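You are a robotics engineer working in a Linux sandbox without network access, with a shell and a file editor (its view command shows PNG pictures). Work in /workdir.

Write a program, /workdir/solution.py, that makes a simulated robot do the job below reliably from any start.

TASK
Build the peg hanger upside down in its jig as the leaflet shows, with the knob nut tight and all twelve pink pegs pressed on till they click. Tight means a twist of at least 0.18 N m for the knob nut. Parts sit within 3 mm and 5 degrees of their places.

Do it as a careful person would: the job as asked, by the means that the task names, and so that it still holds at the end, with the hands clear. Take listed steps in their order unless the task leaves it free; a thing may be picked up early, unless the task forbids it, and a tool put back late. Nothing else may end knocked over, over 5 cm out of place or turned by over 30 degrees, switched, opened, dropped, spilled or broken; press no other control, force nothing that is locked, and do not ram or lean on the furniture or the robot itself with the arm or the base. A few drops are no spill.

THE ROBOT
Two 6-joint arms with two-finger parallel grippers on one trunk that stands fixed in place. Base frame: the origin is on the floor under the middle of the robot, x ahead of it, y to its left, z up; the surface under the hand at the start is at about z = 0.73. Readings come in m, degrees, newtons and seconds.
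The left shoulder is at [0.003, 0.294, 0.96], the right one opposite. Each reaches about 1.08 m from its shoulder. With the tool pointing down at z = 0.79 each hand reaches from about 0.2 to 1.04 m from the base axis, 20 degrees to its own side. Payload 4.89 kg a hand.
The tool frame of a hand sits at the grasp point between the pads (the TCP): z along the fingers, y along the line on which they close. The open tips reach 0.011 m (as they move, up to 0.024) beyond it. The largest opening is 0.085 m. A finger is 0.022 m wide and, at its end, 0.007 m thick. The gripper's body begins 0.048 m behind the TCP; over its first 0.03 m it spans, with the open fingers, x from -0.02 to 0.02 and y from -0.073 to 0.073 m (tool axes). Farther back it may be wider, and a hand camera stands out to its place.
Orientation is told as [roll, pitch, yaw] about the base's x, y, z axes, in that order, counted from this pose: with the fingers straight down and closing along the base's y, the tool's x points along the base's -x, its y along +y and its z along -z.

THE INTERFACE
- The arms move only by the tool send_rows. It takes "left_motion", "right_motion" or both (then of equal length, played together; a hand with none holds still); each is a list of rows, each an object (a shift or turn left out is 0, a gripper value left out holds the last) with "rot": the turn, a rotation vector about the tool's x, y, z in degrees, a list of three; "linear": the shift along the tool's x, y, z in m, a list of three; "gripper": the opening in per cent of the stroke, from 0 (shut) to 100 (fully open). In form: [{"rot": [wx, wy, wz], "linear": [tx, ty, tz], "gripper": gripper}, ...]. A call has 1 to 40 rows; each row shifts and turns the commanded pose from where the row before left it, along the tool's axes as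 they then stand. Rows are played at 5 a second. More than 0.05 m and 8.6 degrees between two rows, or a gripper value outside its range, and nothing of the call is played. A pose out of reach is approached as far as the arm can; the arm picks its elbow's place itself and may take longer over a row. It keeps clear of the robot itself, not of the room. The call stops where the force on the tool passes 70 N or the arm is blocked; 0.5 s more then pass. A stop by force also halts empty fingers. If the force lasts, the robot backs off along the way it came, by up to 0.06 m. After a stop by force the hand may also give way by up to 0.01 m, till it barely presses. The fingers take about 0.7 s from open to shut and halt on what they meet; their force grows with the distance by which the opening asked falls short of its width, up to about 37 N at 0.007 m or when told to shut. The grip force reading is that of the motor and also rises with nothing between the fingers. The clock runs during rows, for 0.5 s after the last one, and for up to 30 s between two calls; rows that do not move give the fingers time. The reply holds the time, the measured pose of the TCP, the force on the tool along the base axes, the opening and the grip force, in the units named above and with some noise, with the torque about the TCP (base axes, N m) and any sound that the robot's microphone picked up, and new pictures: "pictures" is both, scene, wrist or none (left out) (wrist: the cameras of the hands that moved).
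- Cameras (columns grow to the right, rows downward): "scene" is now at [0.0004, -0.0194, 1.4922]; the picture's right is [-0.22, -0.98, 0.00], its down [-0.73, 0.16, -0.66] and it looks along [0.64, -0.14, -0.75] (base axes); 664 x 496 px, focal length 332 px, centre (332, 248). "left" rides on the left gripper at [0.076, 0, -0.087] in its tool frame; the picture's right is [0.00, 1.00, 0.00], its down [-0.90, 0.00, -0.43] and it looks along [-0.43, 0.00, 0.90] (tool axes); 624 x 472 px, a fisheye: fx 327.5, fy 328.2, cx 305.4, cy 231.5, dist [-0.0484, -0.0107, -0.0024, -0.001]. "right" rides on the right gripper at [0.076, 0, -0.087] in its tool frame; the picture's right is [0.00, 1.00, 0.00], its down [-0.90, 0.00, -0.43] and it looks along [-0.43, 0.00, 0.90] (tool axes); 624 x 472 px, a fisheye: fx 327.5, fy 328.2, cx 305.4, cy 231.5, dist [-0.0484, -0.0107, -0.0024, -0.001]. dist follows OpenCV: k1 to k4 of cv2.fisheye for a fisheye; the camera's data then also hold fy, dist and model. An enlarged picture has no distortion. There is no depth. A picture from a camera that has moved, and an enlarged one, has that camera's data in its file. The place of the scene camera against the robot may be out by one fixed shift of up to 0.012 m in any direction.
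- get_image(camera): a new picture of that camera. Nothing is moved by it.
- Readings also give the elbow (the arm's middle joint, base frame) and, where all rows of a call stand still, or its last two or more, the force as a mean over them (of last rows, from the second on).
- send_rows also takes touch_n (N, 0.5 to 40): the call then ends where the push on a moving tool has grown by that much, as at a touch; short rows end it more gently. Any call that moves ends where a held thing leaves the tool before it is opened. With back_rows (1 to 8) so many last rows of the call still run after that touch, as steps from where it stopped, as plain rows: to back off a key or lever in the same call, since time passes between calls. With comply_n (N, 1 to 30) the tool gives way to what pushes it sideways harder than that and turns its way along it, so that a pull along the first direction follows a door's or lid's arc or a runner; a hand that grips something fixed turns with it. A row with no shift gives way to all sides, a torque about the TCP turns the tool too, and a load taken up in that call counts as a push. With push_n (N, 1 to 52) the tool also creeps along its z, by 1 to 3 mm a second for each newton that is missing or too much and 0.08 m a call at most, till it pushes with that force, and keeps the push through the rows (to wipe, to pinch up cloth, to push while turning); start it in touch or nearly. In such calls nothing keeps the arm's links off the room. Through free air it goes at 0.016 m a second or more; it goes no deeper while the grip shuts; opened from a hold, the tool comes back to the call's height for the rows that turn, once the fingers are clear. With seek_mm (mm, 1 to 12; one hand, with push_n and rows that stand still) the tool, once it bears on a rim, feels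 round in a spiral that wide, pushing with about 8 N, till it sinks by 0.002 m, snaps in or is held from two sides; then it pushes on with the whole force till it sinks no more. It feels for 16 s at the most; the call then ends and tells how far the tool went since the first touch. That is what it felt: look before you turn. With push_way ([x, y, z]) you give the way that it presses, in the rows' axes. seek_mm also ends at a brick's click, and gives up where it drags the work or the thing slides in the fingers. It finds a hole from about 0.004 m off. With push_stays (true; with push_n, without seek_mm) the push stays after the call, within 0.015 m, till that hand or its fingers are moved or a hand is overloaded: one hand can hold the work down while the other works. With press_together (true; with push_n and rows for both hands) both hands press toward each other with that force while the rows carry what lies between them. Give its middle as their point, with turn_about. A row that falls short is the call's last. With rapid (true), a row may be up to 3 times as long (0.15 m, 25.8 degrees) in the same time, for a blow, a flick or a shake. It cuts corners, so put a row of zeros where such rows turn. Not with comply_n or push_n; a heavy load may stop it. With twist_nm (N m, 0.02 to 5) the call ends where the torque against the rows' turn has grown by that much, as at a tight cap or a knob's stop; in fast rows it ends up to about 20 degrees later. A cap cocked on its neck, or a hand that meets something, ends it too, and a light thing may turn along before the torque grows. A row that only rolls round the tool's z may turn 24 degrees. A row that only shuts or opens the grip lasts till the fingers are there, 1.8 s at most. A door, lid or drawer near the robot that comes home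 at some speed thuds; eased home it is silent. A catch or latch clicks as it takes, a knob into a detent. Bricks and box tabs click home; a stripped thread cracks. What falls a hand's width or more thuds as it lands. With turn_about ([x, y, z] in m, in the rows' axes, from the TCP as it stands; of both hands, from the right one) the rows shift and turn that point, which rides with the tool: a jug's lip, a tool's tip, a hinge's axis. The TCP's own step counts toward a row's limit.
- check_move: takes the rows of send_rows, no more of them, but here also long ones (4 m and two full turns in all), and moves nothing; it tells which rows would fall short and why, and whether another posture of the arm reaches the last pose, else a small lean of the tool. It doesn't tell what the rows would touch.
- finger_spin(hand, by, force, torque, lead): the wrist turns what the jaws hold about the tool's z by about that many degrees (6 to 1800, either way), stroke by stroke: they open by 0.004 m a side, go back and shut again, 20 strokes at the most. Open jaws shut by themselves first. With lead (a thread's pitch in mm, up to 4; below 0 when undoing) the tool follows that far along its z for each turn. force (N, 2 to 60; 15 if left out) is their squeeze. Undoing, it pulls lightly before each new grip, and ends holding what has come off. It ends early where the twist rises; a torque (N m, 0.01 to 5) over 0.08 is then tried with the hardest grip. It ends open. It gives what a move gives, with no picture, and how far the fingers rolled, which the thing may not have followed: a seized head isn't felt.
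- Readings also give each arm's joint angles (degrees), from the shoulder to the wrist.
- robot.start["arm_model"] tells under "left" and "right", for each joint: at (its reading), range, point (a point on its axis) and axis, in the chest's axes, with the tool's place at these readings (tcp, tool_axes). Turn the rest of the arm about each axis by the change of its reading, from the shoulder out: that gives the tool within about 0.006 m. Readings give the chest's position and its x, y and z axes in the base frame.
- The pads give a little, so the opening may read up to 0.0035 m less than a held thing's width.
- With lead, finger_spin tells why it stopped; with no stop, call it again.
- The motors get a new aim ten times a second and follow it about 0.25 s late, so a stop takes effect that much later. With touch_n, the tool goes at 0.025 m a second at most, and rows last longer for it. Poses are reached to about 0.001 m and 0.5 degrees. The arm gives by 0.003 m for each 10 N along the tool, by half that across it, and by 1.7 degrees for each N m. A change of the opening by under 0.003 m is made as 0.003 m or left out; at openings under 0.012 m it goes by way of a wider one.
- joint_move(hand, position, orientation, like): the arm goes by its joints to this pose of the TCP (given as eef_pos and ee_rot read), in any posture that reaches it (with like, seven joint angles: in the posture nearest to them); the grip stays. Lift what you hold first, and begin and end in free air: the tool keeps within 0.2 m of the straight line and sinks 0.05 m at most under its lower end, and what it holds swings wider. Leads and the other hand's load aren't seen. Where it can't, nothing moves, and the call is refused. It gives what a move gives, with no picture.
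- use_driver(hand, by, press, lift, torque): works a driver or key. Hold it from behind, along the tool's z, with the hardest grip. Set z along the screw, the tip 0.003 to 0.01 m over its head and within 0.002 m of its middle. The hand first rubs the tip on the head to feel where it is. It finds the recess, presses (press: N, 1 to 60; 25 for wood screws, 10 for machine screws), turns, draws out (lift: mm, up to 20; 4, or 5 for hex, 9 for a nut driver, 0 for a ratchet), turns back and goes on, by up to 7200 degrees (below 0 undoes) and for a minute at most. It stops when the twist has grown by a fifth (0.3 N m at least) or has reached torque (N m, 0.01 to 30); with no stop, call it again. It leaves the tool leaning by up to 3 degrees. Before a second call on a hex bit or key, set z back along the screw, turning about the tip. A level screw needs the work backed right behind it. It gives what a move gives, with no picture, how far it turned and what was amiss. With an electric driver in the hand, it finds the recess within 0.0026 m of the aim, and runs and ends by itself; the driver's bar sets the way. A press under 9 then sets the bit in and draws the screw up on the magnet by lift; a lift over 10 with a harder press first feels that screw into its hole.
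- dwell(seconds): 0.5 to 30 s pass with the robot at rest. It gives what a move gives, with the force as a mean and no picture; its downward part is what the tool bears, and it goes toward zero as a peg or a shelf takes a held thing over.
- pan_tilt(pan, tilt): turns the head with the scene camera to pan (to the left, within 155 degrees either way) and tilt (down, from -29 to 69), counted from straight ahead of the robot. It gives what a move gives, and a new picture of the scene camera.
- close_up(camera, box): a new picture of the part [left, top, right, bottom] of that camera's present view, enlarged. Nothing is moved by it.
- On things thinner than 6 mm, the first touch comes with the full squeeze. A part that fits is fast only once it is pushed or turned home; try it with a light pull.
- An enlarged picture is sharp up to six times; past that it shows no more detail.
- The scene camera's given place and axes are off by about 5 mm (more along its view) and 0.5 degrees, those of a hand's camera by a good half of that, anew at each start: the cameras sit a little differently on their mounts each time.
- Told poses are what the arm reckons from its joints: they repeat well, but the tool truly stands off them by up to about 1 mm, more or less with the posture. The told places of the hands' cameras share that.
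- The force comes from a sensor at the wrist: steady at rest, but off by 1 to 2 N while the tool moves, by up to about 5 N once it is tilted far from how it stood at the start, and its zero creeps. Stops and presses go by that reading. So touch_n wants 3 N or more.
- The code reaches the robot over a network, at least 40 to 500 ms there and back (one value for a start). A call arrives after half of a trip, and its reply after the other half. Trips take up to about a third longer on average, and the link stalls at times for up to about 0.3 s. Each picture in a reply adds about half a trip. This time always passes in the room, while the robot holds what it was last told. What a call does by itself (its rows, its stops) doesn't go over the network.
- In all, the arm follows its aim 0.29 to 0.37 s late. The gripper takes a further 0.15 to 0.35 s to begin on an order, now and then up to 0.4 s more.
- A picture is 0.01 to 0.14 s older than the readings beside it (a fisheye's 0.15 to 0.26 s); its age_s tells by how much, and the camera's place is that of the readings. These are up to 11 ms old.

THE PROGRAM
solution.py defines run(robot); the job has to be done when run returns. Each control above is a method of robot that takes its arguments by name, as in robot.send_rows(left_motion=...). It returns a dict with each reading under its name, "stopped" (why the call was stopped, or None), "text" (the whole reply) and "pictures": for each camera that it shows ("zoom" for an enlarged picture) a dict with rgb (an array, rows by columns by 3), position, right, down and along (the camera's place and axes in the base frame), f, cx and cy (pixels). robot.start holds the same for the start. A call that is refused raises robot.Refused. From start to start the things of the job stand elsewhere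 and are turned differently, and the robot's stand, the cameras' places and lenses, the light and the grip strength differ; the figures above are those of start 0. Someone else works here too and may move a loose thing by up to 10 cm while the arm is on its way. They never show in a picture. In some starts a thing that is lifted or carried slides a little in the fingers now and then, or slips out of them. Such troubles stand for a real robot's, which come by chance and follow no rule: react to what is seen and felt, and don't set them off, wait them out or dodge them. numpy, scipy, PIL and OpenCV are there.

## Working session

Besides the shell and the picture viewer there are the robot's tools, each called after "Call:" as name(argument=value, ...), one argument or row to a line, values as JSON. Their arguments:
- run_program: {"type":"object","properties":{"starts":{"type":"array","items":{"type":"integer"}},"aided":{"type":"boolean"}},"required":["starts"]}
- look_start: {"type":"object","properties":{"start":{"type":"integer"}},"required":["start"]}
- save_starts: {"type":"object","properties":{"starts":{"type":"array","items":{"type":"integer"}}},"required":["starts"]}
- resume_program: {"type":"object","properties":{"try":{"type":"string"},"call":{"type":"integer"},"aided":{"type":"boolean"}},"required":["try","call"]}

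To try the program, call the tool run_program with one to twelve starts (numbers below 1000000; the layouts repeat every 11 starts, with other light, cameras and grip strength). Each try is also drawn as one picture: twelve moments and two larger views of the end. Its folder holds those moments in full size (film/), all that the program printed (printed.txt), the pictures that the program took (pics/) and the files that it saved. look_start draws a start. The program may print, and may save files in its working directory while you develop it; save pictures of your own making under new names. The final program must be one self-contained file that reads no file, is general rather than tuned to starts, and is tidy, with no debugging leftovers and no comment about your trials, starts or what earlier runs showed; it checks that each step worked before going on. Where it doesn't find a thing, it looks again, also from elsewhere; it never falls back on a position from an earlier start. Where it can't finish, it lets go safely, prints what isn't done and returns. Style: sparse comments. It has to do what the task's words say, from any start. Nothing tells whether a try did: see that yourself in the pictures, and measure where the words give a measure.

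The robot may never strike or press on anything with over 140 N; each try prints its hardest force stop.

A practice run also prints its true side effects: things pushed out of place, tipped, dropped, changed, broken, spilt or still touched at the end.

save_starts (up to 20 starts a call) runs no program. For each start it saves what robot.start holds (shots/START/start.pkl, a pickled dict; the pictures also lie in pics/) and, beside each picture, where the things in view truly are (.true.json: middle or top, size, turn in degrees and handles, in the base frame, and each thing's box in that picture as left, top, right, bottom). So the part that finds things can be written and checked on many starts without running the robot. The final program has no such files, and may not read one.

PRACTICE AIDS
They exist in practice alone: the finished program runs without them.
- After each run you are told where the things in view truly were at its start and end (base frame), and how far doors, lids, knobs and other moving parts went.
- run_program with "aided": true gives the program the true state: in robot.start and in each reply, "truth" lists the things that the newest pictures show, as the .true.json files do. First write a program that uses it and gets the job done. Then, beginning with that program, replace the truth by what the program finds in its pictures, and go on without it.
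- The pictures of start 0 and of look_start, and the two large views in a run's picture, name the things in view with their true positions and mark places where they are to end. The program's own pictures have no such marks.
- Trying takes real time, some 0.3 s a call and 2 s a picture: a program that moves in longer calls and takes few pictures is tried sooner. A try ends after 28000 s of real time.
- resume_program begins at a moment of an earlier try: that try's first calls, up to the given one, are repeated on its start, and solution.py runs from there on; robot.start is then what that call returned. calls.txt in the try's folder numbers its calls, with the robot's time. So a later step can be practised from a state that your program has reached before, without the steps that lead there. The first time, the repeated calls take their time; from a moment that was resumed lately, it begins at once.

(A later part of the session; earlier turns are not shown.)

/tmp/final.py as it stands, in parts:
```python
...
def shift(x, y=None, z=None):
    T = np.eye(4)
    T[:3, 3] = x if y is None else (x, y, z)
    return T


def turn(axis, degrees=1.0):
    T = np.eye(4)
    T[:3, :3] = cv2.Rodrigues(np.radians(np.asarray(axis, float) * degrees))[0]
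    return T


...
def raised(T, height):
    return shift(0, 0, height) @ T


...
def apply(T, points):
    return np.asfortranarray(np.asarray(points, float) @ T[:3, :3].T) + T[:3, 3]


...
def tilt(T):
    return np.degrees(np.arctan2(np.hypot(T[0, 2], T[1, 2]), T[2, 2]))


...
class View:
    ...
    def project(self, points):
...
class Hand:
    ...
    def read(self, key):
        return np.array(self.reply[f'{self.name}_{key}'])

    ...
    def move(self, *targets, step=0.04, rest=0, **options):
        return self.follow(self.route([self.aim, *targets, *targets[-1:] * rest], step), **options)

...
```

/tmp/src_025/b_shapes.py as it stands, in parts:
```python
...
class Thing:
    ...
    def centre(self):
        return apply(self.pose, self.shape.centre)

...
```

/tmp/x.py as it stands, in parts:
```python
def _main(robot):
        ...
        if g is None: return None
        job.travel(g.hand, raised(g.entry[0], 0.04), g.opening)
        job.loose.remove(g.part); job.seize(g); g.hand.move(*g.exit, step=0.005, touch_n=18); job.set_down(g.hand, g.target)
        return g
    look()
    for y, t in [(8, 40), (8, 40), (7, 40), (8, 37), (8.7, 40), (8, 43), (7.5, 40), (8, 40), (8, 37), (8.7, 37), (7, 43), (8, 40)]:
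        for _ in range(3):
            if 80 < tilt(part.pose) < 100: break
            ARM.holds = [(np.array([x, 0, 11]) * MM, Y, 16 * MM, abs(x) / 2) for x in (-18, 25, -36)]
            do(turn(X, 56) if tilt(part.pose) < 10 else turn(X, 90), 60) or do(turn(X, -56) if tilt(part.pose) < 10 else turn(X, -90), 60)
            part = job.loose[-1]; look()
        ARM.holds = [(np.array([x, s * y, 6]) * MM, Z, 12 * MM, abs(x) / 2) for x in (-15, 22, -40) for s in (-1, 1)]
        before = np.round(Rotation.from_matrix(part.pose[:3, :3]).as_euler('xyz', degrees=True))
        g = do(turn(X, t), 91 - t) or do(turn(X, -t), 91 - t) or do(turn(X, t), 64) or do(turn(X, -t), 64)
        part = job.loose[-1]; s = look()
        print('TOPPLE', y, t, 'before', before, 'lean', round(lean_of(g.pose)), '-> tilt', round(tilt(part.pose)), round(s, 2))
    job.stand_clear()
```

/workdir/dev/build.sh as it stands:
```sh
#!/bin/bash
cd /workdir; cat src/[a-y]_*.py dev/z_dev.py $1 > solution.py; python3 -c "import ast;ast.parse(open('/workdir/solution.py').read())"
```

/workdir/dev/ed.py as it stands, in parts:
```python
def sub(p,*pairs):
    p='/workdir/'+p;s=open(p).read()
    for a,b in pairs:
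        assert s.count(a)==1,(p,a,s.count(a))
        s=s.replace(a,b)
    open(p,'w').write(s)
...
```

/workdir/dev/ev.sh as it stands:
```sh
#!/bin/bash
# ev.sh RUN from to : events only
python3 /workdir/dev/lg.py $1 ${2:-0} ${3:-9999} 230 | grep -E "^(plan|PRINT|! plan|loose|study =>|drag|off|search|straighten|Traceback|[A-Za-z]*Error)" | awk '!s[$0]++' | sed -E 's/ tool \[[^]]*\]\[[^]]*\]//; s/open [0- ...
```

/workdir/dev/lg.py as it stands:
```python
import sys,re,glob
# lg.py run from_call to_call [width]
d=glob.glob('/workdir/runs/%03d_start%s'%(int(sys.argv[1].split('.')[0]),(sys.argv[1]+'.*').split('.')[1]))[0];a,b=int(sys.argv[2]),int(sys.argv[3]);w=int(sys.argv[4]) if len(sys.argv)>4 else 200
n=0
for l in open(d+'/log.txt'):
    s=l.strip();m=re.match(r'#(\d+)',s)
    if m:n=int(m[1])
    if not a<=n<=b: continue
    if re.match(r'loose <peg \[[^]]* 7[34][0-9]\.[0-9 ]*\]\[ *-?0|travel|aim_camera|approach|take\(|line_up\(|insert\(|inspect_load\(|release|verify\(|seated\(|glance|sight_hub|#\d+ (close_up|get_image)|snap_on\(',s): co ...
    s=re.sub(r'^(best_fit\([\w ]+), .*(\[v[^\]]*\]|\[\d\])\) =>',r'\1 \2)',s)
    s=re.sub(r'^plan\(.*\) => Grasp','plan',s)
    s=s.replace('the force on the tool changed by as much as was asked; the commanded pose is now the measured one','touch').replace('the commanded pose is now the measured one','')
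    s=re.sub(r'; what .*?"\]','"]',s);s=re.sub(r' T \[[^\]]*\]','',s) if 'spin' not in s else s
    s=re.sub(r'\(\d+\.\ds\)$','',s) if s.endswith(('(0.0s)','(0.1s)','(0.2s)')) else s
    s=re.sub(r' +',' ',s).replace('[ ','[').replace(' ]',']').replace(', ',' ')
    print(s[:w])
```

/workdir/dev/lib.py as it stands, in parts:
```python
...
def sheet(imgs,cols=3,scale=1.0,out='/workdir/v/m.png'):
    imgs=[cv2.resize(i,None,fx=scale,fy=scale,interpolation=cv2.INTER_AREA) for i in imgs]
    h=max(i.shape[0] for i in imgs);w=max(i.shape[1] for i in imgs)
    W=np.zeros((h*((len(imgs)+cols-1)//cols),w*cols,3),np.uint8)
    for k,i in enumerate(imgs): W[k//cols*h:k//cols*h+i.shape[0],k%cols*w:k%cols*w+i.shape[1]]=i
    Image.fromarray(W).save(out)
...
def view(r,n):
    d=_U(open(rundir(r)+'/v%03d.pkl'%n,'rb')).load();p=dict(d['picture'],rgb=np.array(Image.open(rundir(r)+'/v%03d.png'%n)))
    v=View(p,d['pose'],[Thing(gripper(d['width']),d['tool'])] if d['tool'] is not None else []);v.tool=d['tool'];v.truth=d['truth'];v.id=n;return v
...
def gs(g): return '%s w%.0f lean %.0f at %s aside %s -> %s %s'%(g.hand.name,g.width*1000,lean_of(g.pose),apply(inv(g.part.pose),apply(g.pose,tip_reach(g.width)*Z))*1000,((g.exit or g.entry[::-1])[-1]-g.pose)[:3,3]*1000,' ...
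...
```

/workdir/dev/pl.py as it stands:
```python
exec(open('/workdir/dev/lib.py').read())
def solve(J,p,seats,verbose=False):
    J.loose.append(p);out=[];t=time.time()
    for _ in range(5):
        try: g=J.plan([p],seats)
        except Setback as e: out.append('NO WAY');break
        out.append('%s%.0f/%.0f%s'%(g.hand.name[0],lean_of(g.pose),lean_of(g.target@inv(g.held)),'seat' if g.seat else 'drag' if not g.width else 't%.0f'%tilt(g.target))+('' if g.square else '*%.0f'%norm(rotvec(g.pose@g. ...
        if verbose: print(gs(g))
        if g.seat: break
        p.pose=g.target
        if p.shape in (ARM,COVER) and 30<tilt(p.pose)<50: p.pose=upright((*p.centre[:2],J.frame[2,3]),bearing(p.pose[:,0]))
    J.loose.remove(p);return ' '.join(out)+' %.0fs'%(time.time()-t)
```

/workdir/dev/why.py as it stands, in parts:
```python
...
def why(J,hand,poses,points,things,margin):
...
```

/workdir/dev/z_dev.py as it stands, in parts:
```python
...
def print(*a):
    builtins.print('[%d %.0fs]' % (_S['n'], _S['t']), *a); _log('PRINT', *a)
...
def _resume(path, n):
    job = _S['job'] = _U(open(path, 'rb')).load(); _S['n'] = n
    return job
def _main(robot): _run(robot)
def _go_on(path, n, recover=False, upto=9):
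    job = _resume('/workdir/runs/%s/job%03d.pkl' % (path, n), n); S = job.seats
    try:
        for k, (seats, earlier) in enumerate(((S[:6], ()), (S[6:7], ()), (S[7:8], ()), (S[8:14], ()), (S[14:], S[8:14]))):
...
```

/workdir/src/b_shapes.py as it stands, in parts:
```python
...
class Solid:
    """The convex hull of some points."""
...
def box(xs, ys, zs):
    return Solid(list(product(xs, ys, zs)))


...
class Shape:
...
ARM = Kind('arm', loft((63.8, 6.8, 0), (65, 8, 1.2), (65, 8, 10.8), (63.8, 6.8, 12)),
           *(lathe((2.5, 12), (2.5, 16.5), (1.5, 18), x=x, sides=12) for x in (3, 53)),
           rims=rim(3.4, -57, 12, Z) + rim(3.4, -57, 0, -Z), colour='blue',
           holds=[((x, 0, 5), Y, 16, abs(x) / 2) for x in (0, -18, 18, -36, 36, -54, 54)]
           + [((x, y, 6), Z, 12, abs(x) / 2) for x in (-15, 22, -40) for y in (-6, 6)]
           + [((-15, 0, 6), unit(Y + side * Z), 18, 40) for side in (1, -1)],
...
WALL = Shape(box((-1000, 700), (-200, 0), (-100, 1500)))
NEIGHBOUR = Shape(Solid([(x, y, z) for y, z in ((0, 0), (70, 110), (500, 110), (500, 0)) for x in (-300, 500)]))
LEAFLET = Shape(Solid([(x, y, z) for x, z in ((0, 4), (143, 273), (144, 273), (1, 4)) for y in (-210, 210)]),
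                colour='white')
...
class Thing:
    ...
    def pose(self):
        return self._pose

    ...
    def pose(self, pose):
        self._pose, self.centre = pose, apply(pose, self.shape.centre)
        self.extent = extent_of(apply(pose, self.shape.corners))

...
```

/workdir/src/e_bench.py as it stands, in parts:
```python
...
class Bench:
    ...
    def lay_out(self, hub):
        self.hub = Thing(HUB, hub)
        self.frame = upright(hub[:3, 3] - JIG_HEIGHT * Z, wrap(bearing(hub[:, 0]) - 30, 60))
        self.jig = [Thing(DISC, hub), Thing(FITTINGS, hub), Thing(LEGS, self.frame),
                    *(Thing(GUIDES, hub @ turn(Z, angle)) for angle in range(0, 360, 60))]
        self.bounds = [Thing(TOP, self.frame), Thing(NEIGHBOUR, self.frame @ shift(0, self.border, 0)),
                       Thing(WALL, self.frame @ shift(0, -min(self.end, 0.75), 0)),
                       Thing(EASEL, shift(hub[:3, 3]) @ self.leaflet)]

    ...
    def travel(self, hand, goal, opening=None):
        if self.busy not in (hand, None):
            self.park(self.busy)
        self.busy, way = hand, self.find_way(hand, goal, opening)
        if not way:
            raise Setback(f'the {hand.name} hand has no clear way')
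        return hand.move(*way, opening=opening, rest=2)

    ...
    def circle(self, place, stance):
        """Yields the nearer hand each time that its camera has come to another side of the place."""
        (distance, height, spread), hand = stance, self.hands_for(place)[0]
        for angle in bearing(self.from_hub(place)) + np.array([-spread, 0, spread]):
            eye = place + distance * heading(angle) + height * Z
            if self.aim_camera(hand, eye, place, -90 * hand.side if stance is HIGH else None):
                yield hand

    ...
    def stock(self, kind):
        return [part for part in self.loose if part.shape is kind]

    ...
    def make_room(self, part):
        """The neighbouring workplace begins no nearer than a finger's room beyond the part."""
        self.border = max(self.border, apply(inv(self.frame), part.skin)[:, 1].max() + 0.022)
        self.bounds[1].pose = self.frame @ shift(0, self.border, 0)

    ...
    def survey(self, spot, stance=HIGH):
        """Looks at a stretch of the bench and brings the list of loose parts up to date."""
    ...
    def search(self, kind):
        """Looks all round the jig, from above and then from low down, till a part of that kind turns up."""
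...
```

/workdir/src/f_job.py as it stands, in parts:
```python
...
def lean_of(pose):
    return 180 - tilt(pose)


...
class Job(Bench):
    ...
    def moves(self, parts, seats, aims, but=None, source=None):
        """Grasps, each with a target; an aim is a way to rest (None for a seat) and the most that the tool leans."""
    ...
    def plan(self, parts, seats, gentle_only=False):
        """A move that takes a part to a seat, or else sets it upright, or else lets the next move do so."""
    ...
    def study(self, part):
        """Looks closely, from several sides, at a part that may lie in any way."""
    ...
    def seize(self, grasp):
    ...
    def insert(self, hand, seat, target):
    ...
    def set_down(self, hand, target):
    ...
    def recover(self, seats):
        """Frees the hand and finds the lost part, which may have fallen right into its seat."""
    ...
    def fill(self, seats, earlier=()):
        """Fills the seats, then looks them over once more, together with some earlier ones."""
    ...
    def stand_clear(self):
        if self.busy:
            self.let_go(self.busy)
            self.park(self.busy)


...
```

```bash
cd /workdir && cat > /tmp/t3.py <<'E'
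exec(open('/workdir/dev/why.py').read())
J=job('32.46',147);J.border=.41;J.make_room(J.loose[0])
p=J.loose[-1];p.pose=pose([663.5,68,729.7],[0,0,-179.2])
for z in (8,10,11,12):
  for t in (52,56,60,64):
    ARM.holds=[(np.array([x, 0, z]) * MM, Y, 16 * MM, abs(x) / 2) for x in (-18, 25, -36,-54,40)]
    print(z,t,[ (g and gs(g)) for g in (next(J.moves([p],J.seats[:6],[(turn(X,s*t),66)]),None) for s in (1,-1))])
E
python3 /tmp/t3.py | cut -c1-260
```

```text
8 52 ['left w16 lean 0 at [-54.   0.   4.] aside [ 0.  0. 22.] -> spot [663.01  54.12 748.53] [ 52.   0. 180.]', None]
8 56 ['left w16 lean 10 at [-53.31  -0.     4.06] aside [ 0.  0. 22.] -> spot [663.01  53.75 748.92] [ 56.   0. 180.]', None]
8 60 ['left w16 lean 20 at [-52.63  -0.     4.24] aside [ 0.  0. 22.] -> spot [663.01  53.42 749.29] [ 60.   0. 180.]', None]
8 64 [None, None]
10 52 ['left w16 lean 0 at [-54.   0.   6.] aside [ 0.  0. 22.] -> spot [663.01  54.12 748.53] [ 52.   0. 180.]', 'left w16 lean 20 at [38.63 -0.    6.24] aside [ 0.  0. 22.] -> spot [663.01  54.12 748.53] [-52.   0.   0.]']
10 56 ['left w16 lean 10 at [-53.31  -0.     6.06] aside [ 0.  0. 22.] -> spot [663.01  53.75 748.92] [ 56.   0. 180.]', None]
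10 60 ['left w16 lean 20 at [-52.63  -0.     6.24] aside [ 0.  0. 22.] -> spot [663.01  53.42 749.29] [ 60.   0. 180.]', None]
10 64 [None, None]
11 52 ['left w16 lean 0 at [-54.   0.   7.] aside [ 0.  0. 22.] -> spot [663.01  54.12 748.53] [ 52.   0. 180.]', 'left w16 lean 10 at [39.31 -0.    7.06] aside [ 0.  0. 22.] -> spot [663.01  54.12 748.53] [-52.   0.   0.]']
11 56 ['left w16 lean 10 at [-53.31  -0.     7.06] aside [ 0.  0. 22.] -> spot [663.01  53.75 748.92] [ 56.   0. 180.]', None]
11 60 ['left w16 lean 20 at [-52.63  -0.     7.24] aside [ 0.  0. 22.] -> spot [663.01  53.42 749.29] [ 60.   0. 180.]', None]
11 64 [None, None]
12 52 ['left w16 lean 0 at [-54.   0.   8.] aside [ 0.  0. 22.] -> spot [663.01  54.12 748.53] [ 52.   0. 180.]', 'left w16 lean 10 at [39.31 -0.    8.06] aside [ 0.  0. 22.] -> spot [663.01  54.12 748.53] [-52.   0.   0.]']
12 56 ['left w16 lean 10 at [-53.31  -0.     8.06] aside [ 0.  0. 22.] -> spot [663.01  53.75 748.92] [ 56.   0. 180.]', None]
12 60 ['left w16 lean 20 at [-52.63  -0.     8.24] aside [ 0.  0. 22.] -> spot [663.01  53.42 749.29] [ 60.   0. 180.]', None]
12 64 [None, None]
```

```bash
cd /workdir && sed -i 's/\[x, 0, 11\]) \* MM, Y, 16 \* MM, abs(x) \/ 2) for x in (-18, 25, -36)\]/[x, 0, 12]) * MM, Y, 16 * MM, abs(x) \/ 2) for x in (-18, 25, -36, -54, 40)]/' /tmp/x.py && grep -n "0, 12\]" /tmp/x.py && dev/build.sh /tmp/x.py
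```

```text
23:            ARM.holds = [(np.array([x, 0, 12]) * MM, Y, 16 * MM, abs(x) / 2) for x in (-18, 25, -36, -54, 40)]
```

Call:
resume_program(
  try="032_start46",
  call=147,
)

```text
start 46: the program ran to its end; ended at 495 s after 48 calls; force stops 0; side effects: none; picture: runs/035_start46/film.png
truly, at the start (base frame, m): hanger arm middle [0.414, 0.019, 0.739], turned 3.0 degrees; hanger arm middle [0.429, 0.121, 0.739], turned -24.0 degrees; hanger arm middle [0.385, 0.213, 0.739], turned 8.0 degrees; hanger arm middle [0.662, 0.061, 0.739], turned 10.0 degrees; hanger arm middle [0.636, 0.106, 0.739], turned 0.0 degrees; hanger arm middle [0.614, 0.163, 0.739], turned 16.0 degrees; hub cover middle [0.383, -0.334, 0.738], turned -117.0 degrees; knob nut middle [0.43, -0.486, 0.738], turned -95.0 degrees; hanger peg middle [0.5, -0.343, 0.771], turned -90.0 degrees; hanger peg middle [0.5, -0.389, 0.771], turned -90.0 degrees; hanger peg middle [0.5, -0.435, 0.771], turned -90.0 degrees; hanger peg middle [0.5, -0.481, 0.771], turned -90.0 degrees; hanger peg middle [0.57, -0.343, 0.771], turned -90.0 degrees; hanger peg middle [0.57, -0.389, 0.771], turned -90.0 degrees; hanger peg middle [0.57, -0.435, 0.771], turned -90.0 degrees; hanger peg middle [0.57, -0.481, 0.771], turned -90.0 degrees
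truly, at the end (base frame, m): hanger arm middle [0.414, 0.019, 0.739], turned 3.0 degrees; hanger arm middle [0.429, 0.121, 0.739], turned -24.0 degrees; hanger arm middle [0.385, 0.213, 0.739], turned 8.0 degrees; hanger arm middle [0.697, 0.006, 0.739], turned -115.0 degrees; hanger arm middle [0.639, 0.148, 0.739], turned 3.0 degrees; hanger arm middle [0.613, 0.168, 0.739], turned 13.0 degrees; hub cover middle [0.383, -0.334, 0.738], turned -117.0 degrees; knob nut middle [0.43, -0.486, 0.738], turned -95.0 degrees; hanger peg middle [0.5, -0.343, 0.771], turned -90.0 degrees; hanger peg middle [0.5, -0.389, 0.771], turned -90.0 degrees; hanger peg middle [0.5, -0.435, 0.771], turned -90.0 degrees; hanger peg middle [0.5, -0.481, 0.771], turned -90.0 degrees; hanger peg middle [0.57, -0.343, 0.771], turned -90.0 degrees; hanger peg middle [0.57, -0.389, 0.771], turned -90.0 degrees; hanger peg middle [0.57, -0.435, 0.771], turned -90.0 degrees; hanger peg middle [0.57, -0.481, 0.771], turned -90.0 degrees
[170 418s] TOPPLE 8 40 before [-89.   0. 179.] lean 1 -> tilt 0 0.9
Traceback (most recent call last):
  File "solution.py", line 1762, in run
    try: _main(_S['robot'])
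         ~~~~~^^^^^^^^^^^^^
  File "solution.py", line 1817, in _main
    do(turn(X, 56) if tilt(part.pose) < 10 else turn(X, 90), 60) or do(turn(X, -56) if tilt(part.pose) < 10 else turn(X, -90), 60)
    ~~^^^^^^^^^^^^^^^^^^^^^^^^^^^^^^^^^^^^^^^^^^^^^^^^^^^^^^^^^^
  File "solution.py", line 1810, in do
    job.loose.remove(g.part); job.seize(g); g.hand.move(*g.exit, step=0.005, touch_n=18); job.set_down(g.hand, g.target)
                                                                                          ~~~~~~~~~~~~^^^^^^^^^^^^^^^^^^
  File "solution.py", line 1738, in g
    try: r = f(*a, **k)
             ~^^^^^^^^^
  File "solution.py", line 1469, in set_down
    self.travel(hand, raised(target @ inv(hand.load.pose), 0.018))
    ~~~~~~~~~~~^^^^^^^^^^^^^^^^^^^^^^^^^^^^^^^^^^^^^^^^^^^^^^^^^^^
  File "solution.py", line 1738, in g
    try: r = f(*a, **k)
             ~^^^^^^^^^
  File "solution.py", line 844, in travel
    return hand.move(*way, opening=opening, rest=2)
           ~~~~~~~~~^^^^^^^^^^^^^^^^^^^^^^^^^^^^^^^
  File "solution.py", line 718, in move
    return self.follow(self.route([self.aim, *targets, *targets[-1:] * rest], step), **options)
           ~~~~~~~~~~~^^^^^^^^^^^^^^^^^^^^^^^^^^^^^^^^^^^^^^^^^^^^^^^^^^^^^^^^^^^^^^^^^^^^^^^^^
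  File "solution.py", line 706, in follow
    if not self.send(rows, **options):
           ~~~~~~~~~^^^^^^^^^^^^^^^^^
  File "solution.py", line 694, in send
    raise Setback(f'the {kind.name} slipped out of the fingers')
<run_path>.Setback: the arm slipped out of the fingers

[195 495s] end, cpu 8
```

```bash
cd /workdir && cat > /tmp/x.py <<'E'
def _main(robot):
    job = _resume('/workdir/runs/032_start46/job147.pkl', 147); S = job.seats
    job.border = 0.41; job.make_room(job.loose[0])
    seats = S[:6]
    base = [h for h in ARM.holds if abs(h[1][2]) < 0.99]
    def holds(y): return base + [(np.array([x, s * y, 6]) * MM, Z, 12 * MM, abs(x) / 2) for x in (-15, 22, -40) for s in (-1, 1)]
    ARM.holds = holds(8)
    job.fill([s for k, s in enumerate(sorted(seats, key=lambda s: s.centre[1])) if k < 5])
    part = job.stock(ARM)[0]
    def look():
        nonlocal part
        part = (job.stock(ARM) or job.search(ARM))[0]
        score = job.study(part)
        if score < 0.8:
            job.loose.remove(part); job.survey(np.array([*part.centre[:2], 0.73])); part = (job.stock(ARM) or job.search(ARM))[0]; score = job.study(part)
        return score
    def do(*aims):
        g = next(job.moves([part], seats, [(turn(X, t), l) for t, l in aims]), None)
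        if g is None: return None
        try:
            job.travel(g.hand, raised(g.entry[0], 0.04), g.opening)
            job.loose.remove(g.part); job.seize(g); g.hand.move(*g.exit, step=0.005, touch_n=18); job.set_down(g.hand, g.target)
        except Setback as e:
            print('SETBACK', e); job.recover(seats)
        return g
    look()
    for y, t in [(8, 40), (8, 40), (7, 40), (8, 37), (8, 43), (7.5, 40), (8, 40), (7, 43), (7.5, 43), (7.5, 40)]:
        for _ in range(3):
            if 80 < tilt(part.pose) < 100: break
            if tilt(part.pose) < 10:
                ARM.holds = [(np.array([x, 0, 12]) * MM, Y, 16 * MM, abs(x) / 2) for x in (-18, 20)]
                do((60, 64), (-60, 64), (56, 64), (-56, 64), (52, 64), (-52, 64))
            else:
                ARM.holds = holds(8); do((90, 60), (-90, 60))
            look()
        if not 80 < tilt(part.pose) < 100: print('not on its side', tilt(part.pose)); break
        ARM.holds = holds(y)
        before = np.round(Rotation.from_matrix(part.pose[:3, :3]).as_euler('xyz', degrees=True))
        g = do((t, 91 - t), (-t, 91 - t), (t, 64), (-t, 64))
        s = look()
        print('TOPPLE', y, t, 'before', before, 'lean', g and round(lean_of(g.pose)), '-> tilt', round(tilt(part.pose)), round(s, 2))
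    job.stand_clear()
E
dev/build.sh /tmp/x.py
```

```text
(no output)
```

Call:
resume_program(
  try="032_start46",
  call=147,
)

```text
start 46: the program ran to its end; ended at 848 s after 217 calls; force stops 0; side effects: none; picture: runs/036_start46/film.png
truly, at the start (base frame, m): hanger arm middle [0.414, 0.019, 0.739], turned 3.0 degrees; hanger arm middle [0.429, 0.121, 0.739], turned -24.0 degrees; hanger arm middle [0.385, 0.213, 0.739], turned 8.0 degrees; hanger arm middle [0.662, 0.061, 0.739], turned 10.0 degrees; hanger arm middle [0.636, 0.106, 0.739], turned 0.0 degrees; hanger arm middle [0.614, 0.163, 0.739], turned 16.0 degrees; hub cover middle [0.383, -0.334, 0.738], turned -117.0 degrees; knob nut middle [0.43, -0.486, 0.738], turned -95.0 degrees; hanger peg middle [0.5, -0.343, 0.771], turned -90.0 degrees; hanger peg middle [0.5, -0.389, 0.771], turned -90.0 degrees; hanger peg middle [0.5, -0.435, 0.771], turned -90.0 degrees; hanger peg middle [0.5, -0.481, 0.771], turned -90.0 degrees; hanger peg middle [0.57, -0.343, 0.771], turned -90.0 degrees; hanger peg middle [0.57, -0.389, 0.771], turned -90.0 degrees; hanger peg middle [0.57, -0.435, 0.771], turned -90.0 degrees; hanger peg middle [0.57, -0.481, 0.771], turned -90.0 degrees
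truly, at the end (base frame, m): hanger arm middle [0.448, -0.182, 0.819], turned -150.0 degrees; hanger arm middle [0.594, -0.182, 0.819], turned -30.0 degrees; hanger arm middle [0.594, -0.097, 0.819], turned 30.0 degrees; hanger arm middle [0.52, -0.224, 0.819], turned -90.0 degrees; hanger arm middle [0.447, -0.098, 0.819], turned 150.0 degrees; hanger arm middle [0.61, 0.161, 0.739], turned 120.0 degrees; hub cover middle [0.383, -0.334, 0.738], turned -117.0 degrees; knob nut middle [0.43, -0.486, 0.738], turned -95.0 degrees; hanger peg middle [0.5, -0.343, 0.771], turned -90.0 degrees; hanger peg middle [0.5, -0.389, 0.771], turned -90.0 degrees; hanger peg middle [0.5, -0.435, 0.771], turned -90.0 degrees; hanger peg middle [0.5, -0.481, 0.771], turned -90.0 degrees; hanger peg middle [0.57, -0.343, 0.771], turned -90.0 degrees; hanger peg middle [0.57, -0.389, 0.771], turned -90.0 degrees; hanger peg middle [0.57, -0.435, 0.771], turned -90.0 degrees; hanger peg middle [0.57, -0.481, 0.771], turned -90.0 degrees
[178 439s] Trying again: the arm slipped out of the fingers.
[363 839s] not on its side 0.18003204346129292
[364 848s] end, cpu 38
```

```bash
cd /workdir; dev/ev.sh 36.46 | cut -c1-170 | grep -v "^off\|seat \["; python3 dev/lg.py 36.46 290 364 200 | grep -A8 '^set_down' | cut -c1-150
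```

```text
study => 0.913 (1.9s)
plan(left <arm [663.7 59.7 737.9][-89.1 0.2 178.8]> lean 1 aside [0. 0. 22.] -> spot [663. 67. 747.3][-40. 0. 180.]) (0.3s)
study => 0.8845 (1.7s)
PRINT Trying again: the arm slipped out of the fingers.
loose <cover [383.6 -335.1 731.3][0.8 0.1 68.1]>
loose <knob nut [430.8 -486.2 730.2][0.2 -0.1 144.9]>
loose <arm [613.6 164.2 731.1][-0.3 0.1 16.2]>
loose <arm [413.7 19.3 729.9][-0. -0.1 2.9]>
loose <arm [428.1 121.8 730.6][-0.2 0.1 -24.4]>
loose <arm [385.3 214.4 730.9][0.1 -0.1 7.6]>
loose <arm [522.1 -86.7 817.9][88.6 -0.3 -164.6]>
loose <arm [639.4 148.1 732.1][0.1 -0. 3.7]>
study => 0.9119 (1.9s)
plan(left <arm [522.1 -86.6 818.3][93. -0. -164.8]> lean 3 aside [0. 0. 22.] -> spot [658.5 53.4 744.][90. 0. 150.]) 
study => 0.8984 (1.8s)
plan(left <arm [658. 53.9 737.5][88.9 -0.2 149.7]> lean 1 aside [0. 0. 22.] -> spot [665.9 66.2 740.3][40. 0. -30.]) 
study => 0.8946 (1.9s)
study => 0.8812 (1.8s)
study => 0.8983 (1.7s)
study => 0.8985 (1.6s)
study => 0.9094 (1.5s)
PRINT not on its side 0.18003204346129292
PRINT end cpu 38
set_down(left [606.8 160.4 749.3][60. 0. 120.])
#318 l 25 t 749.3 [0.6404 0.1589 0.7847] [59.9 0.0 120.1] F [0.96 -2.66 -0.07] w 0.0161 36.8
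best_fit(arm [v319]) [0.8805 [606.2 160.7 768.][60. 0.1 120.]] 
load <arm [-18.4 0.3 33.][-179.9 0. -179.9]> moved [0.2 0.3 -0.3][0.1 0. -0.1]
#320 l 16 {'touch_n': 4} t 753.2 [0.6409 0.1589 0.7559] [59.9 0.0 120.1] F [0.6 -2.8 0.9] w 0.0161 36.8 STOP ['the left forearm leant on something up 
#321 l 1 t 755.0 [0.6407 0.1588 0.7563] [60.0 0.1 120.1] F [0.26 -3.61 2.04] w 0.0201 0.1
#322 l 12 t 758.2 [0.6702 0.1767 0.7603] [59.9 0.0 120.1] F [0.7 -2.7 0.0] w 0.0201 0.0 ['the left forearm leant on something up to 4 N']
#323 l 5 t 760.0 [0.6706 0.1766 0.8108] [59.9 0.0 120.1] F [0.87 -3.03 -0.08] w 0.0201 0.1
study(<arm [606.8 160.4 736.3][60. 0. 120.]>)
--
set_down(left [606.8 160.4 749.3][60. 0. 120.])
#335 l 12 t 784.8 [0.6406 0.1587 0.7842] [59.8 0.0 119.9] F [0.82 -3.44 -0.15] w 0.0161 37.4
best_fit(arm [v336]) [0.8951 [606.5 159.8 767.3][59.9 -0.1 120.1]] 
load <arm [-17.6 0.4 33.3][-179.9 -0.2 179.8]> moved [-0. 0.4 -0.5][0.1 0. 0.2]
#337 l 16 {'touch_n': 4} t 788.5 [0.6408 0.1589 0.7559] [59.7 0.0 119.9] F [0.6 -3.1 0.8] w 0.0161 37.0 STOP ["stopped in row 12 (left hand): the forc
#338 l 1 t 790.3 [0.6407 0.1588 0.7563] [59.8 0.0 119.9] F [0.15 -3.29 2.05] w 0.0201 0.1
#339 l 12 t 793.5 [0.6706 0.1761 0.7605] [59.7 0.0 119.9] F [0.6 -2.6 -0.1] w 0.0201 0.1
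#340 l 5 t 795.2 [0.6708 0.1758 0.8105] [59.8 0.0 119.9] F [0.88 -2.84 0.26] w 0.0201 0.2
study(<arm [606.8 160.4 736.3][60. 0. 120.]>)
--
set_down(left [606.8 160.4 749.3][60. 0. 120.])
#352 l 12 t 819.8 [0.6405 0.1583 0.7841] [59.9 0.0 119.9] F [0.71 -2.94 0.01] w 0.0161 37.1
best_fit(arm [v353]) [0.8919 [606.6 159.8 767.5][60. -0.2 120.]] 
load <arm [-17.9 0.4 32.9][-179.9 0. 179.8]> moved [-0.1 0.4 -0.4][0.1 -0. 0.2]
#354 l 16 {'touch_n': 4} t 823.5 [0.6412 0.1588 0.7559] [59.9 0.1 119.9] F [0.5 -3.4 1.5] w 0.0161 36.2 STOP ["stopped in row 12 (left hand): the forc
#355 l 1 t 824.8 [0.641 0.1587 0.7563] [60.0 0.0 119.9] F [0.13 -3.31 2.18] w 0.0201 0.0
#356 l 12 t 828.0 [0.6712 0.1759 0.761] [59.9 0.1 119.9] F [0.4 -2.4 -0.1] w 0.0201 0.1
#357 l 5 t 829.8 [0.6708 0.1766 0.8105] [59.9 0.1 119.9] F [0.77 -2.5 -0.2] w 0.0201 0.0
study(<arm [606.8 160.4 736.3][60. 0. 120.]>)
```

```bash
cd /workdir; grep -c "leant" runs/0[23]*/log.txt | grep -v ":0"; grep -h "leant" runs/0[23]*/log.txt | cut -c1-260 | head -20; cat > /tmp/t2.py <<'E'
exec(open('/workdir/dev/why.py').read())
ims=[]
for s in (45,46,47,48,49,50,51,52,53,54,55):
    r='32.%d'%s;v=view(r,0);J=job(r,45)
    k=2;im=cv2.resize(v.rgb,None,fx=k,fy=k)
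    def line(a,b,c):
        px=v.project(apply(J.frame,np.linspace(a,b,40)))
        for q in px: cv2.circle(im,tuple((k*q).round().astype(int)),1,c,-1)
    line((-.2,.41,0),(.4,.41,0),(255,0,0))
    line((.15,.46,0),(.15,.9,0),(0,255,0));line((.15,.46,0),(.28,.46,.29),(0,255,0));line((.28,.46,.29),(.28,.9,.29),(0,255,0))
    line((.38,-.45,0),(.38,.9,0),(0,255,255))
    ims.append(im[:640,:760])
sheet(ims,4,0.6)
E
python3 /tmp/t2.py
```

```text
runs/024_start36/log.txt:27
runs/036_start46/log.txt:2
      #342 l 8 {'touch_n': 6} t 851.5 [0.4461, -0.3519, 0.7636] [-0.8, -46.4, -13.5] F [-2.4, -0.3, -0.4] T [0.0, -0.28, 0.07] w 0.03 0.0  ['the left forearm leant on something, up to 53 N', 'hardest press of base, trunk or arm so far: 53 N'] 
      #343 l 1  t 852.4 [0.4461, -0.3519, 0.7637] [-0.8, -46.4, -13.5] F [-2.3, -0.29, -0.34] T [-0.02, -0.26, 0.05] w 0.03 0.1  ['the left forearm leant on something, up to 53 N', 'hardest press of base, trunk or arm so far: 53 N'] 
      #344 l 4  t 854.0 [0.4456, -0.3505, 0.7763] [-0.1, -46.0, -14.0] F [-2.5, -0.5, 0.1] T [0.02, -0.23, 0.09] w 0.03 0.0  ['the left forearm leant on something, up to 53 N', 'hardest press of base, trunk or arm so far: 53 N'] 
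      #377 l 8 {'touch_n': 6} t 936.1 [0.447, -0.3534, 0.7647] [-0.9, -46.6, -13.5] F [-2.7, -0.7, -0.4] T [0.03, -0.31, 0.13] w 0.03 0.1  ['the left forearm leant on something, up to 53 N', 'hardest press of base, trunk or arm so far: 53 N'] 
      #378 l 1  t 937.1 [0.4471, -0.3534, 0.7649] [-0.9, -46.6, -13.5] F [-2.83, -0.75, -0.57] T [0.03, -0.33, 0.13] w 0.03 0.1  ['the left forearm leant on something, up to 51 N', 'hardest press of base, trunk or arm so far: 53 N'] 
      #379 l 4  t 938.6 [0.4462, -0.3509, 0.7765] [-0.1, -46.1, -14.1] F [-2.5, -0.9, -0.8] T [0.05, -0.34, 0.12] w 0.03 0.0  ['the left forearm leant on something, up to 49 N', 'hardest press of base, trunk or arm so far: 53 N'] 
      #412 l 7 {'touch_n': 6} t 1020.6 [0.4454, -0.3515, 0.7644] [-0.7, -46.7, -13.5] F [-3.2, -0.7, -0.4] T [0.03, -0.34, 0.14] w 0.03 0.0  ['the left forearm leant on something, up to 59 N', 'hardest press of base, trunk or arm so far: 59 N'] 
      #413 l 1  t 1021.6 [0.4454, -0.3515, 0.7645] [-0.8, -46.7, -13.5] F [-3.19, -0.82, -0.44] T [0.05, -0.37, 0.14] w 0.03 0.1  ['the left forearm leant on something, up to 59 N', 'hardest press of base, trunk or arm so far: 59 N'] 
      #414 l 4  t 1023.2 [0.4447, -0.3497, 0.7761] [0.0, -46.1, -14.1] F [-3.1, -0.3, -0.8] T [-0.01, -0.4, 0.08] w 0.03 0.1  ['the left forearm leant on something, up to 57 N', 'hardest press of base, trunk or arm so far: 59 N'] 
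      #447 l 8 {'touch_n': 6} t 1105.9 [0.447, -0.3523, 0.7631] [-0.7, -46.4, -13.2] F [-3.1, -0.5, -0.1] T [0.03, -0.31, 0.11] w 0.03 0.1  ['the left forearm leant on something, up to 53 N', 'hardest press of base, trunk or arm so far: 59 N'] 
      #448 l 1  t 1106.9 [0.447, -0.3524, 0.7632] [-0.7, -46.4, -13.2] F [-3.12, -0.66, -0.21] T [0.03, -0.3, 0.1] w 0.03 0.0  ['the left forearm leant on something, up to 53 N', 'hardest press of base, trunk or arm so far: 59 N'] 
      #449 l 4  t 1108.5 [0.4461, -0.3509, 0.7766] [0.0, -45.9, -13.7] F [-2.6, -0.6, -0.7] T [0.02, -0.33, 0.11] w 0.03 0.0  ['the left forearm leant on something, up to 51 N', 'hardest press of base, trunk or arm so far: 59 N'] 
      #467 l 8 {'touch_n': 6} t 1155.5 [0.4451, -0.3514, 0.7627] [-0.8, -46.4, -13.2] F [-3.5, -0.6, -0.1] T [0.03, -0.35, 0.14] w 0.03 0.1  ['the left forearm leant on something, up to 45 N', 'hardest press of base, trunk or arm so far: 59 N'] 
      #468 l 1  t 1156.5 [0.4452, -0.3514, 0.7628] [-0.8, -46.4, -13.2] F [-3.38, -0.79, -0.09] T [0.05, -0.36, 0.15] w 0.03 0.1  ['the left forearm leant on something, up to 46 N', 'hardest press of base, trunk or arm so far: 59 N'] 
      #469 l 4  t 1158.0 [0.4446, -0.3499, 0.7766] [-0.2, -45.9, -13.6] F [-3.4, -0.7, 0.2] T [0.05, -0.3, 0.13] w 0.03 0.1  ['the left forearm leant on something, up to 45 N', 'hardest press of base, trunk or arm so far: 59 N'] 
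      #487 l 8 {'touch_n': 6} t 1204.4 [0.4453, -0.351, 0.7624] [-0.1, -46.3, -13.8] F [-3.1, -0.4, -0.3] T [0.0, -0.35, 0.11] w 0.03 0.1  ['the left forearm leant on something, up to 45 N', 'hardest press of base, trunk or arm so far: 59 N'] 
      #488 l 1  t 1205.4 [0.4454, -0.3511, 0.7626] [-0.1, -46.4, -13.8] F [-3.17, -0.4, -0.36] T [-0.02, -0.34, 0.07] w 0.03 0.0  ['the left forearm leant on something, up to 46 N', 'hardest press of base, trunk or arm so far: 59 N'] 
      #489 l 4  t 1206.9 [0.4445, -0.3495, 0.7761] [0.5, -45.9, -14.2] F [-3.2, -0.4, -0.5] T [0.0, -0.38, 0.11] w 0.03 0.0  ['the left forearm leant on something, up to 45 N', 'hardest press of base, trunk or arm so far: 59 N'] 
      #545 l 7 {'touch_n': 6} t 1345.0 [0.4448, -0.3511, 0.7615] [0.0, -46.2, -13.8] F [-3.1, -0.5, -0.1] T [0.03, -0.33, 0.12] w 0.03 0.1  ['the left forearm leant on something, up to 46 N', 'hardest press of base, trunk or arm so far: 59 N'] 
      #546 l 1  t 1346.0 [0.4449, -0.3511, 0.7616] [0.0, -46.2, -13.8] F [-3.16, -0.61, -0.05] T [0.05, -0.35, 0.14] w 0.03 0.1  ['the left forearm leant on something, up to 46 N', 'hardest press of base, trunk or arm so far: 59 N'] 
```

View /workdir/v/m.png

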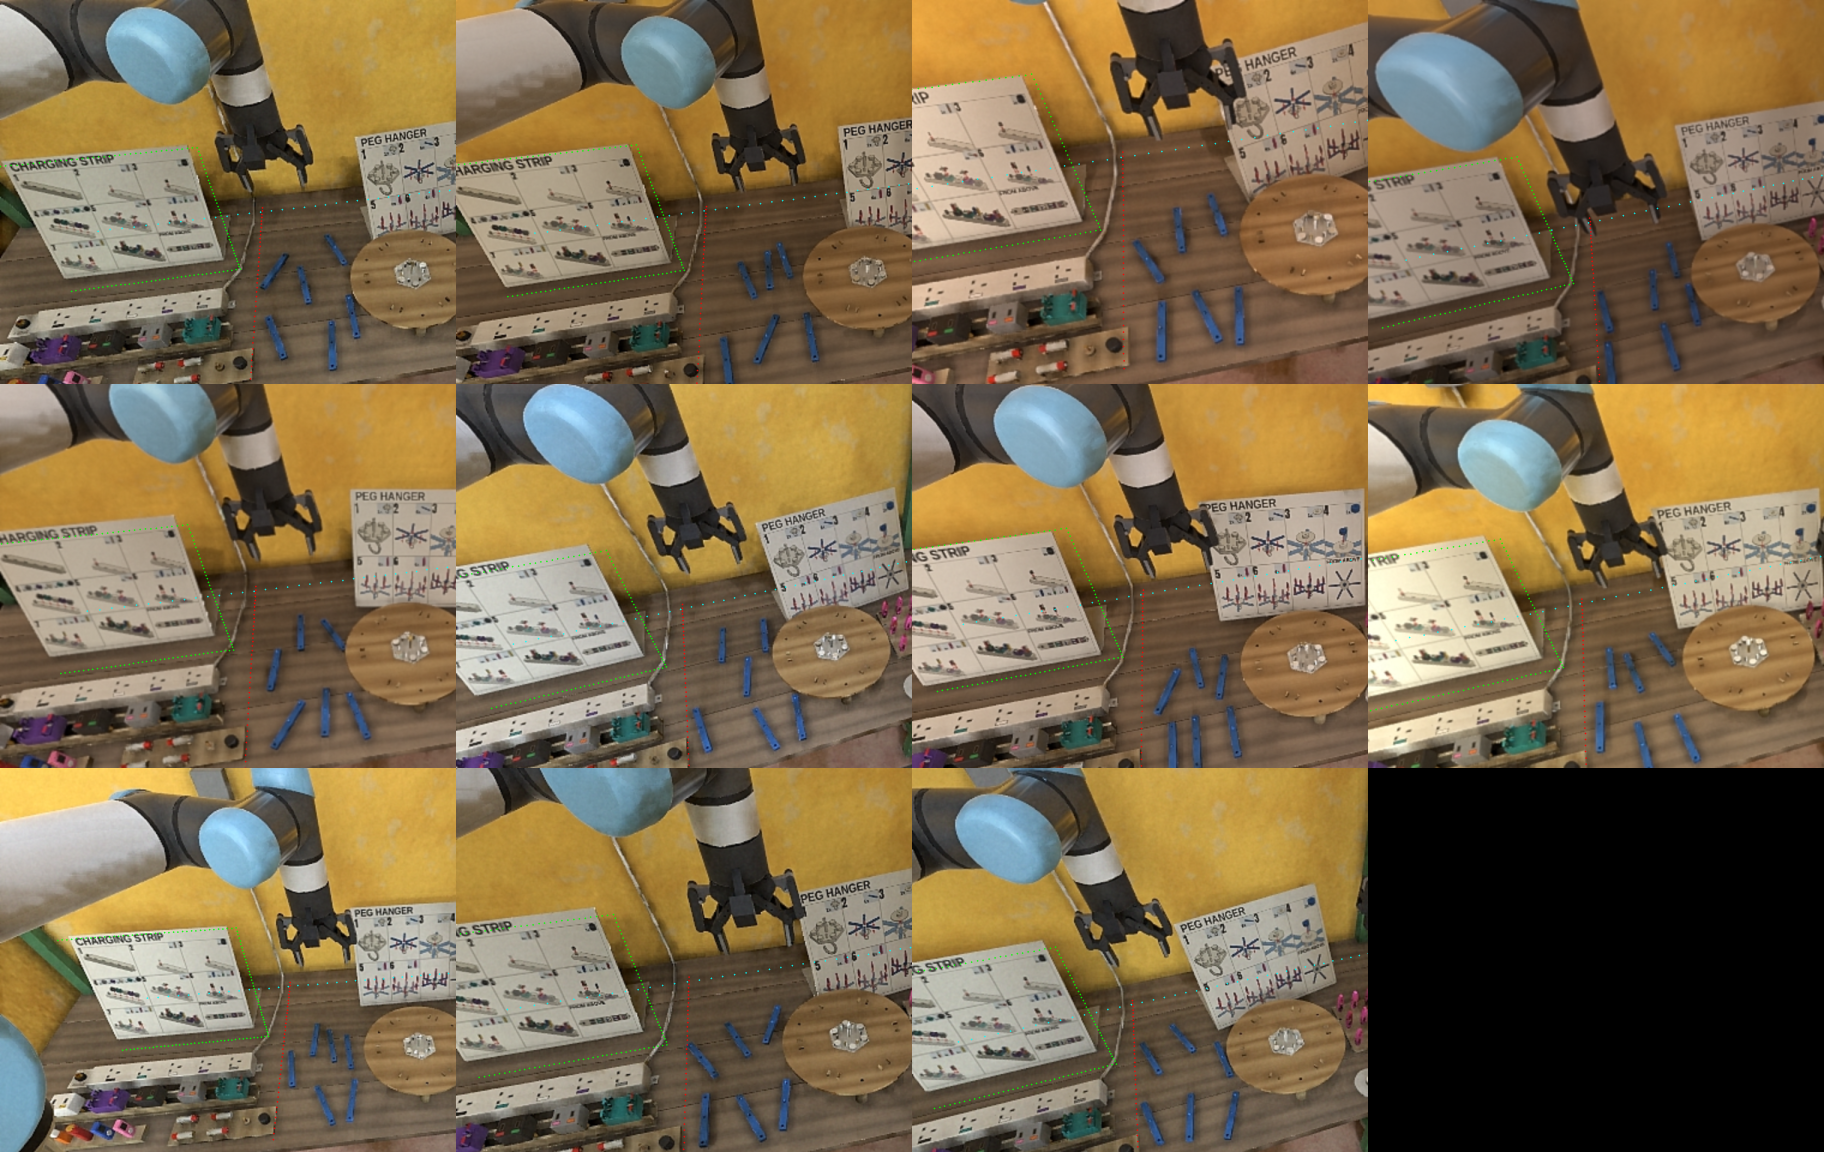

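```bash
cd /workdir && cat > /tmp/e.py <<'E'
exec(open('/workdir/dev/ed.py').read())
sub('src/b_shapes.py',
("for y in (-6, 6)]","for y in (-7.7, 7.7)]"),
("LEAFLET = Shape(","""BACKDROP = Shape(box((430, 700), (-1500, 1500), (0, 1500)),
                 Solid([(x, y, z) for x, z in ((150, 0), (280, 290), (430, 290), (430, 0)) for y in (480, 1000)]))
LEAFLET = Shape("""))
sub('src/e_bench.py',
("                       Thing(WALL, self.frame @","                       Thing(BACKDROP, self.frame), Thing(WALL, self.frame @"))
E
python3 /tmp/e.py
cat >> dev/lib.py <<'E'
_job0=job
def job(r,n):
    J=_job0(r,n)
    if not hasattr(J,'border'):
        J.border=0.41
    if hasattr(J,'bounds') and len(J.bounds)==4:
        J.bounds.insert(2,Thing(BACKDROP,J.frame))
    J.bounds[1].pose=J.frame@shift(0,J.border,0)
    for p in J.loose:J.make_room(p)
    return J
E
python3 - <<'E'
import re
s=open('/workdir/dev/z_dev.py').read()
s=s.replace("""_S['n'] = n
    return job""","""_S['n'] = n
    job.border = getattr(job, 'border', 0.41)
    if len(job.bounds) == 4: job.bounds.insert(2, Thing(BACKDROP, job.frame))
    job.bounds[1].pose = job.frame @ shift(0, job.border, 0)
    for p in job.loose: job.make_room(p)
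    return job""")
open('/workdir/dev/z_dev.py','w').write(s)
E
cat dev/fz.py; cat dev/same.py; cat > /tmp/t1.py <<'E'
exec(open('/workdir/dev/why.py').read())
J=job('32.48',9999)
p=J.stock(ARM)[0]
for h in J.hands:h.failures=[]
print(J.border,gs(J.plan([p],[s for s in J.seats[:6] if not s.filled])))
E
python3 /tmp/t1.py
```

```text
# offline fuzz of the planner with lying pegs
exec(open('/workdir/dev/pl.py').read())
rng=np.random.default_rng(int(sys.argv[1]));N=int(sys.argv[2]);res=Counter()
for it in range(N):
    r=rng.choice(['24.31','24.32','24.39','24.40','24.41','19.4','24.34'])
    J=job(r,int(rng.integers(215,350)))
    if not J.stock(PEG): continue
    J.loose.remove(min(J.loose,key=lambda p:norm(J.from_hub(p.centre))))
    for _ in range(1000):
        off=np.array([rng.uniform(-0.14,0.2),rng.uniform(-0.41,-0.08),0]);z=rng.choice([0,0.0102,0.08])
        rest=PEG.rests[rng.integers(1,3)];P=laid(PEG,rest,J.frame[:3,3]+off+z*Z,rng.uniform(0,360));p=Thing(PEG,P)
        if collides(p.skin+2*MM*Z,J.things(),0): continue
        if collides(np.array([[*p.centre[:2],p.skin[:,2].min()-4*MM]]),J.things(),0): break
    seats=[s for s in J.seats[8:14] if not s.filled] or [s for s in J.seats[14:] if not s.filled]
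    J.loose.append(p);t=time.time();late=False
    try: J.plan([p],seats,gentle_only=z<0.05)
    except Setback:
        late=True;J.loose=[p]
        for s in J.seats: s.filled=True
        seats=[min(J.seats[14:],key=lambda s:s.centre[1])];seats[0].filled=False
    t=time.time()-t;J.loose.remove(p);o=solve(J,p,seats);k=('late ' if late else '')+('FAIL' if 'seat' not in o else 'drag' if 'drag' in o else 'ok');res[k]+=1
    if k not in('ok','late ok') or t>8: print(r,(off*1000).round()[:2],'r%.0f'%(norm(off)*1000),z,'dir %.0f'%bearing(P[:,2]),'%.0fs'%t,k,o,flush=True)
print(res)
# do the plans and ways of good runs still exist?
exec(open('/workdir/dev/lib.py').read())
for r in sys.argv[1:]:
    out=[];t=time.time()
    for f in sorted(glob.glob(rundir(r)+'/job*.pkl')):
        J=_U(open(f,'rb')).load();S=J.seats
        seats=next((e for g in(S[:6],S[6:7],S[7:8],S[8:14],S[14:]) for e in [[s for s in g if not s.filled]] if e),None)
        if not seats or not J.stock(seats[0].shape): continue
        try:
            g=J.plan(J.stock(seats[0].shape),seats);h=g.hand;w1=J.find_way(h,raised(g.entry[0],0.04),g.opening)
            h.aim=(g.exit or g.entry)[-1];h.load=Thing(g.part.shape,g.held);w2=J.find_way(h,raised(g.target@inv(g.held),0.022))
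            out.append('%s%.0f/%.0f:%s'%(h.name[0],lean_of(g.pose),lean_of(g.target@inv(g.held)),'%.0f'%(max(p[2,3] for p in w2)*100) if w1 and w2 else 'NOWAY'))
        except Setback: out.append('FAIL')
    print(r,' '.join(out),'%.0fs'%(time.time()-t))
0.44905985616135946 left w16 lean 0 at [-0.01 -0.    1.13] aside [ 0.  0. 22.] -> seat [ 570.24 -105.16  809.36] [ 0.    0.   89.98]
```

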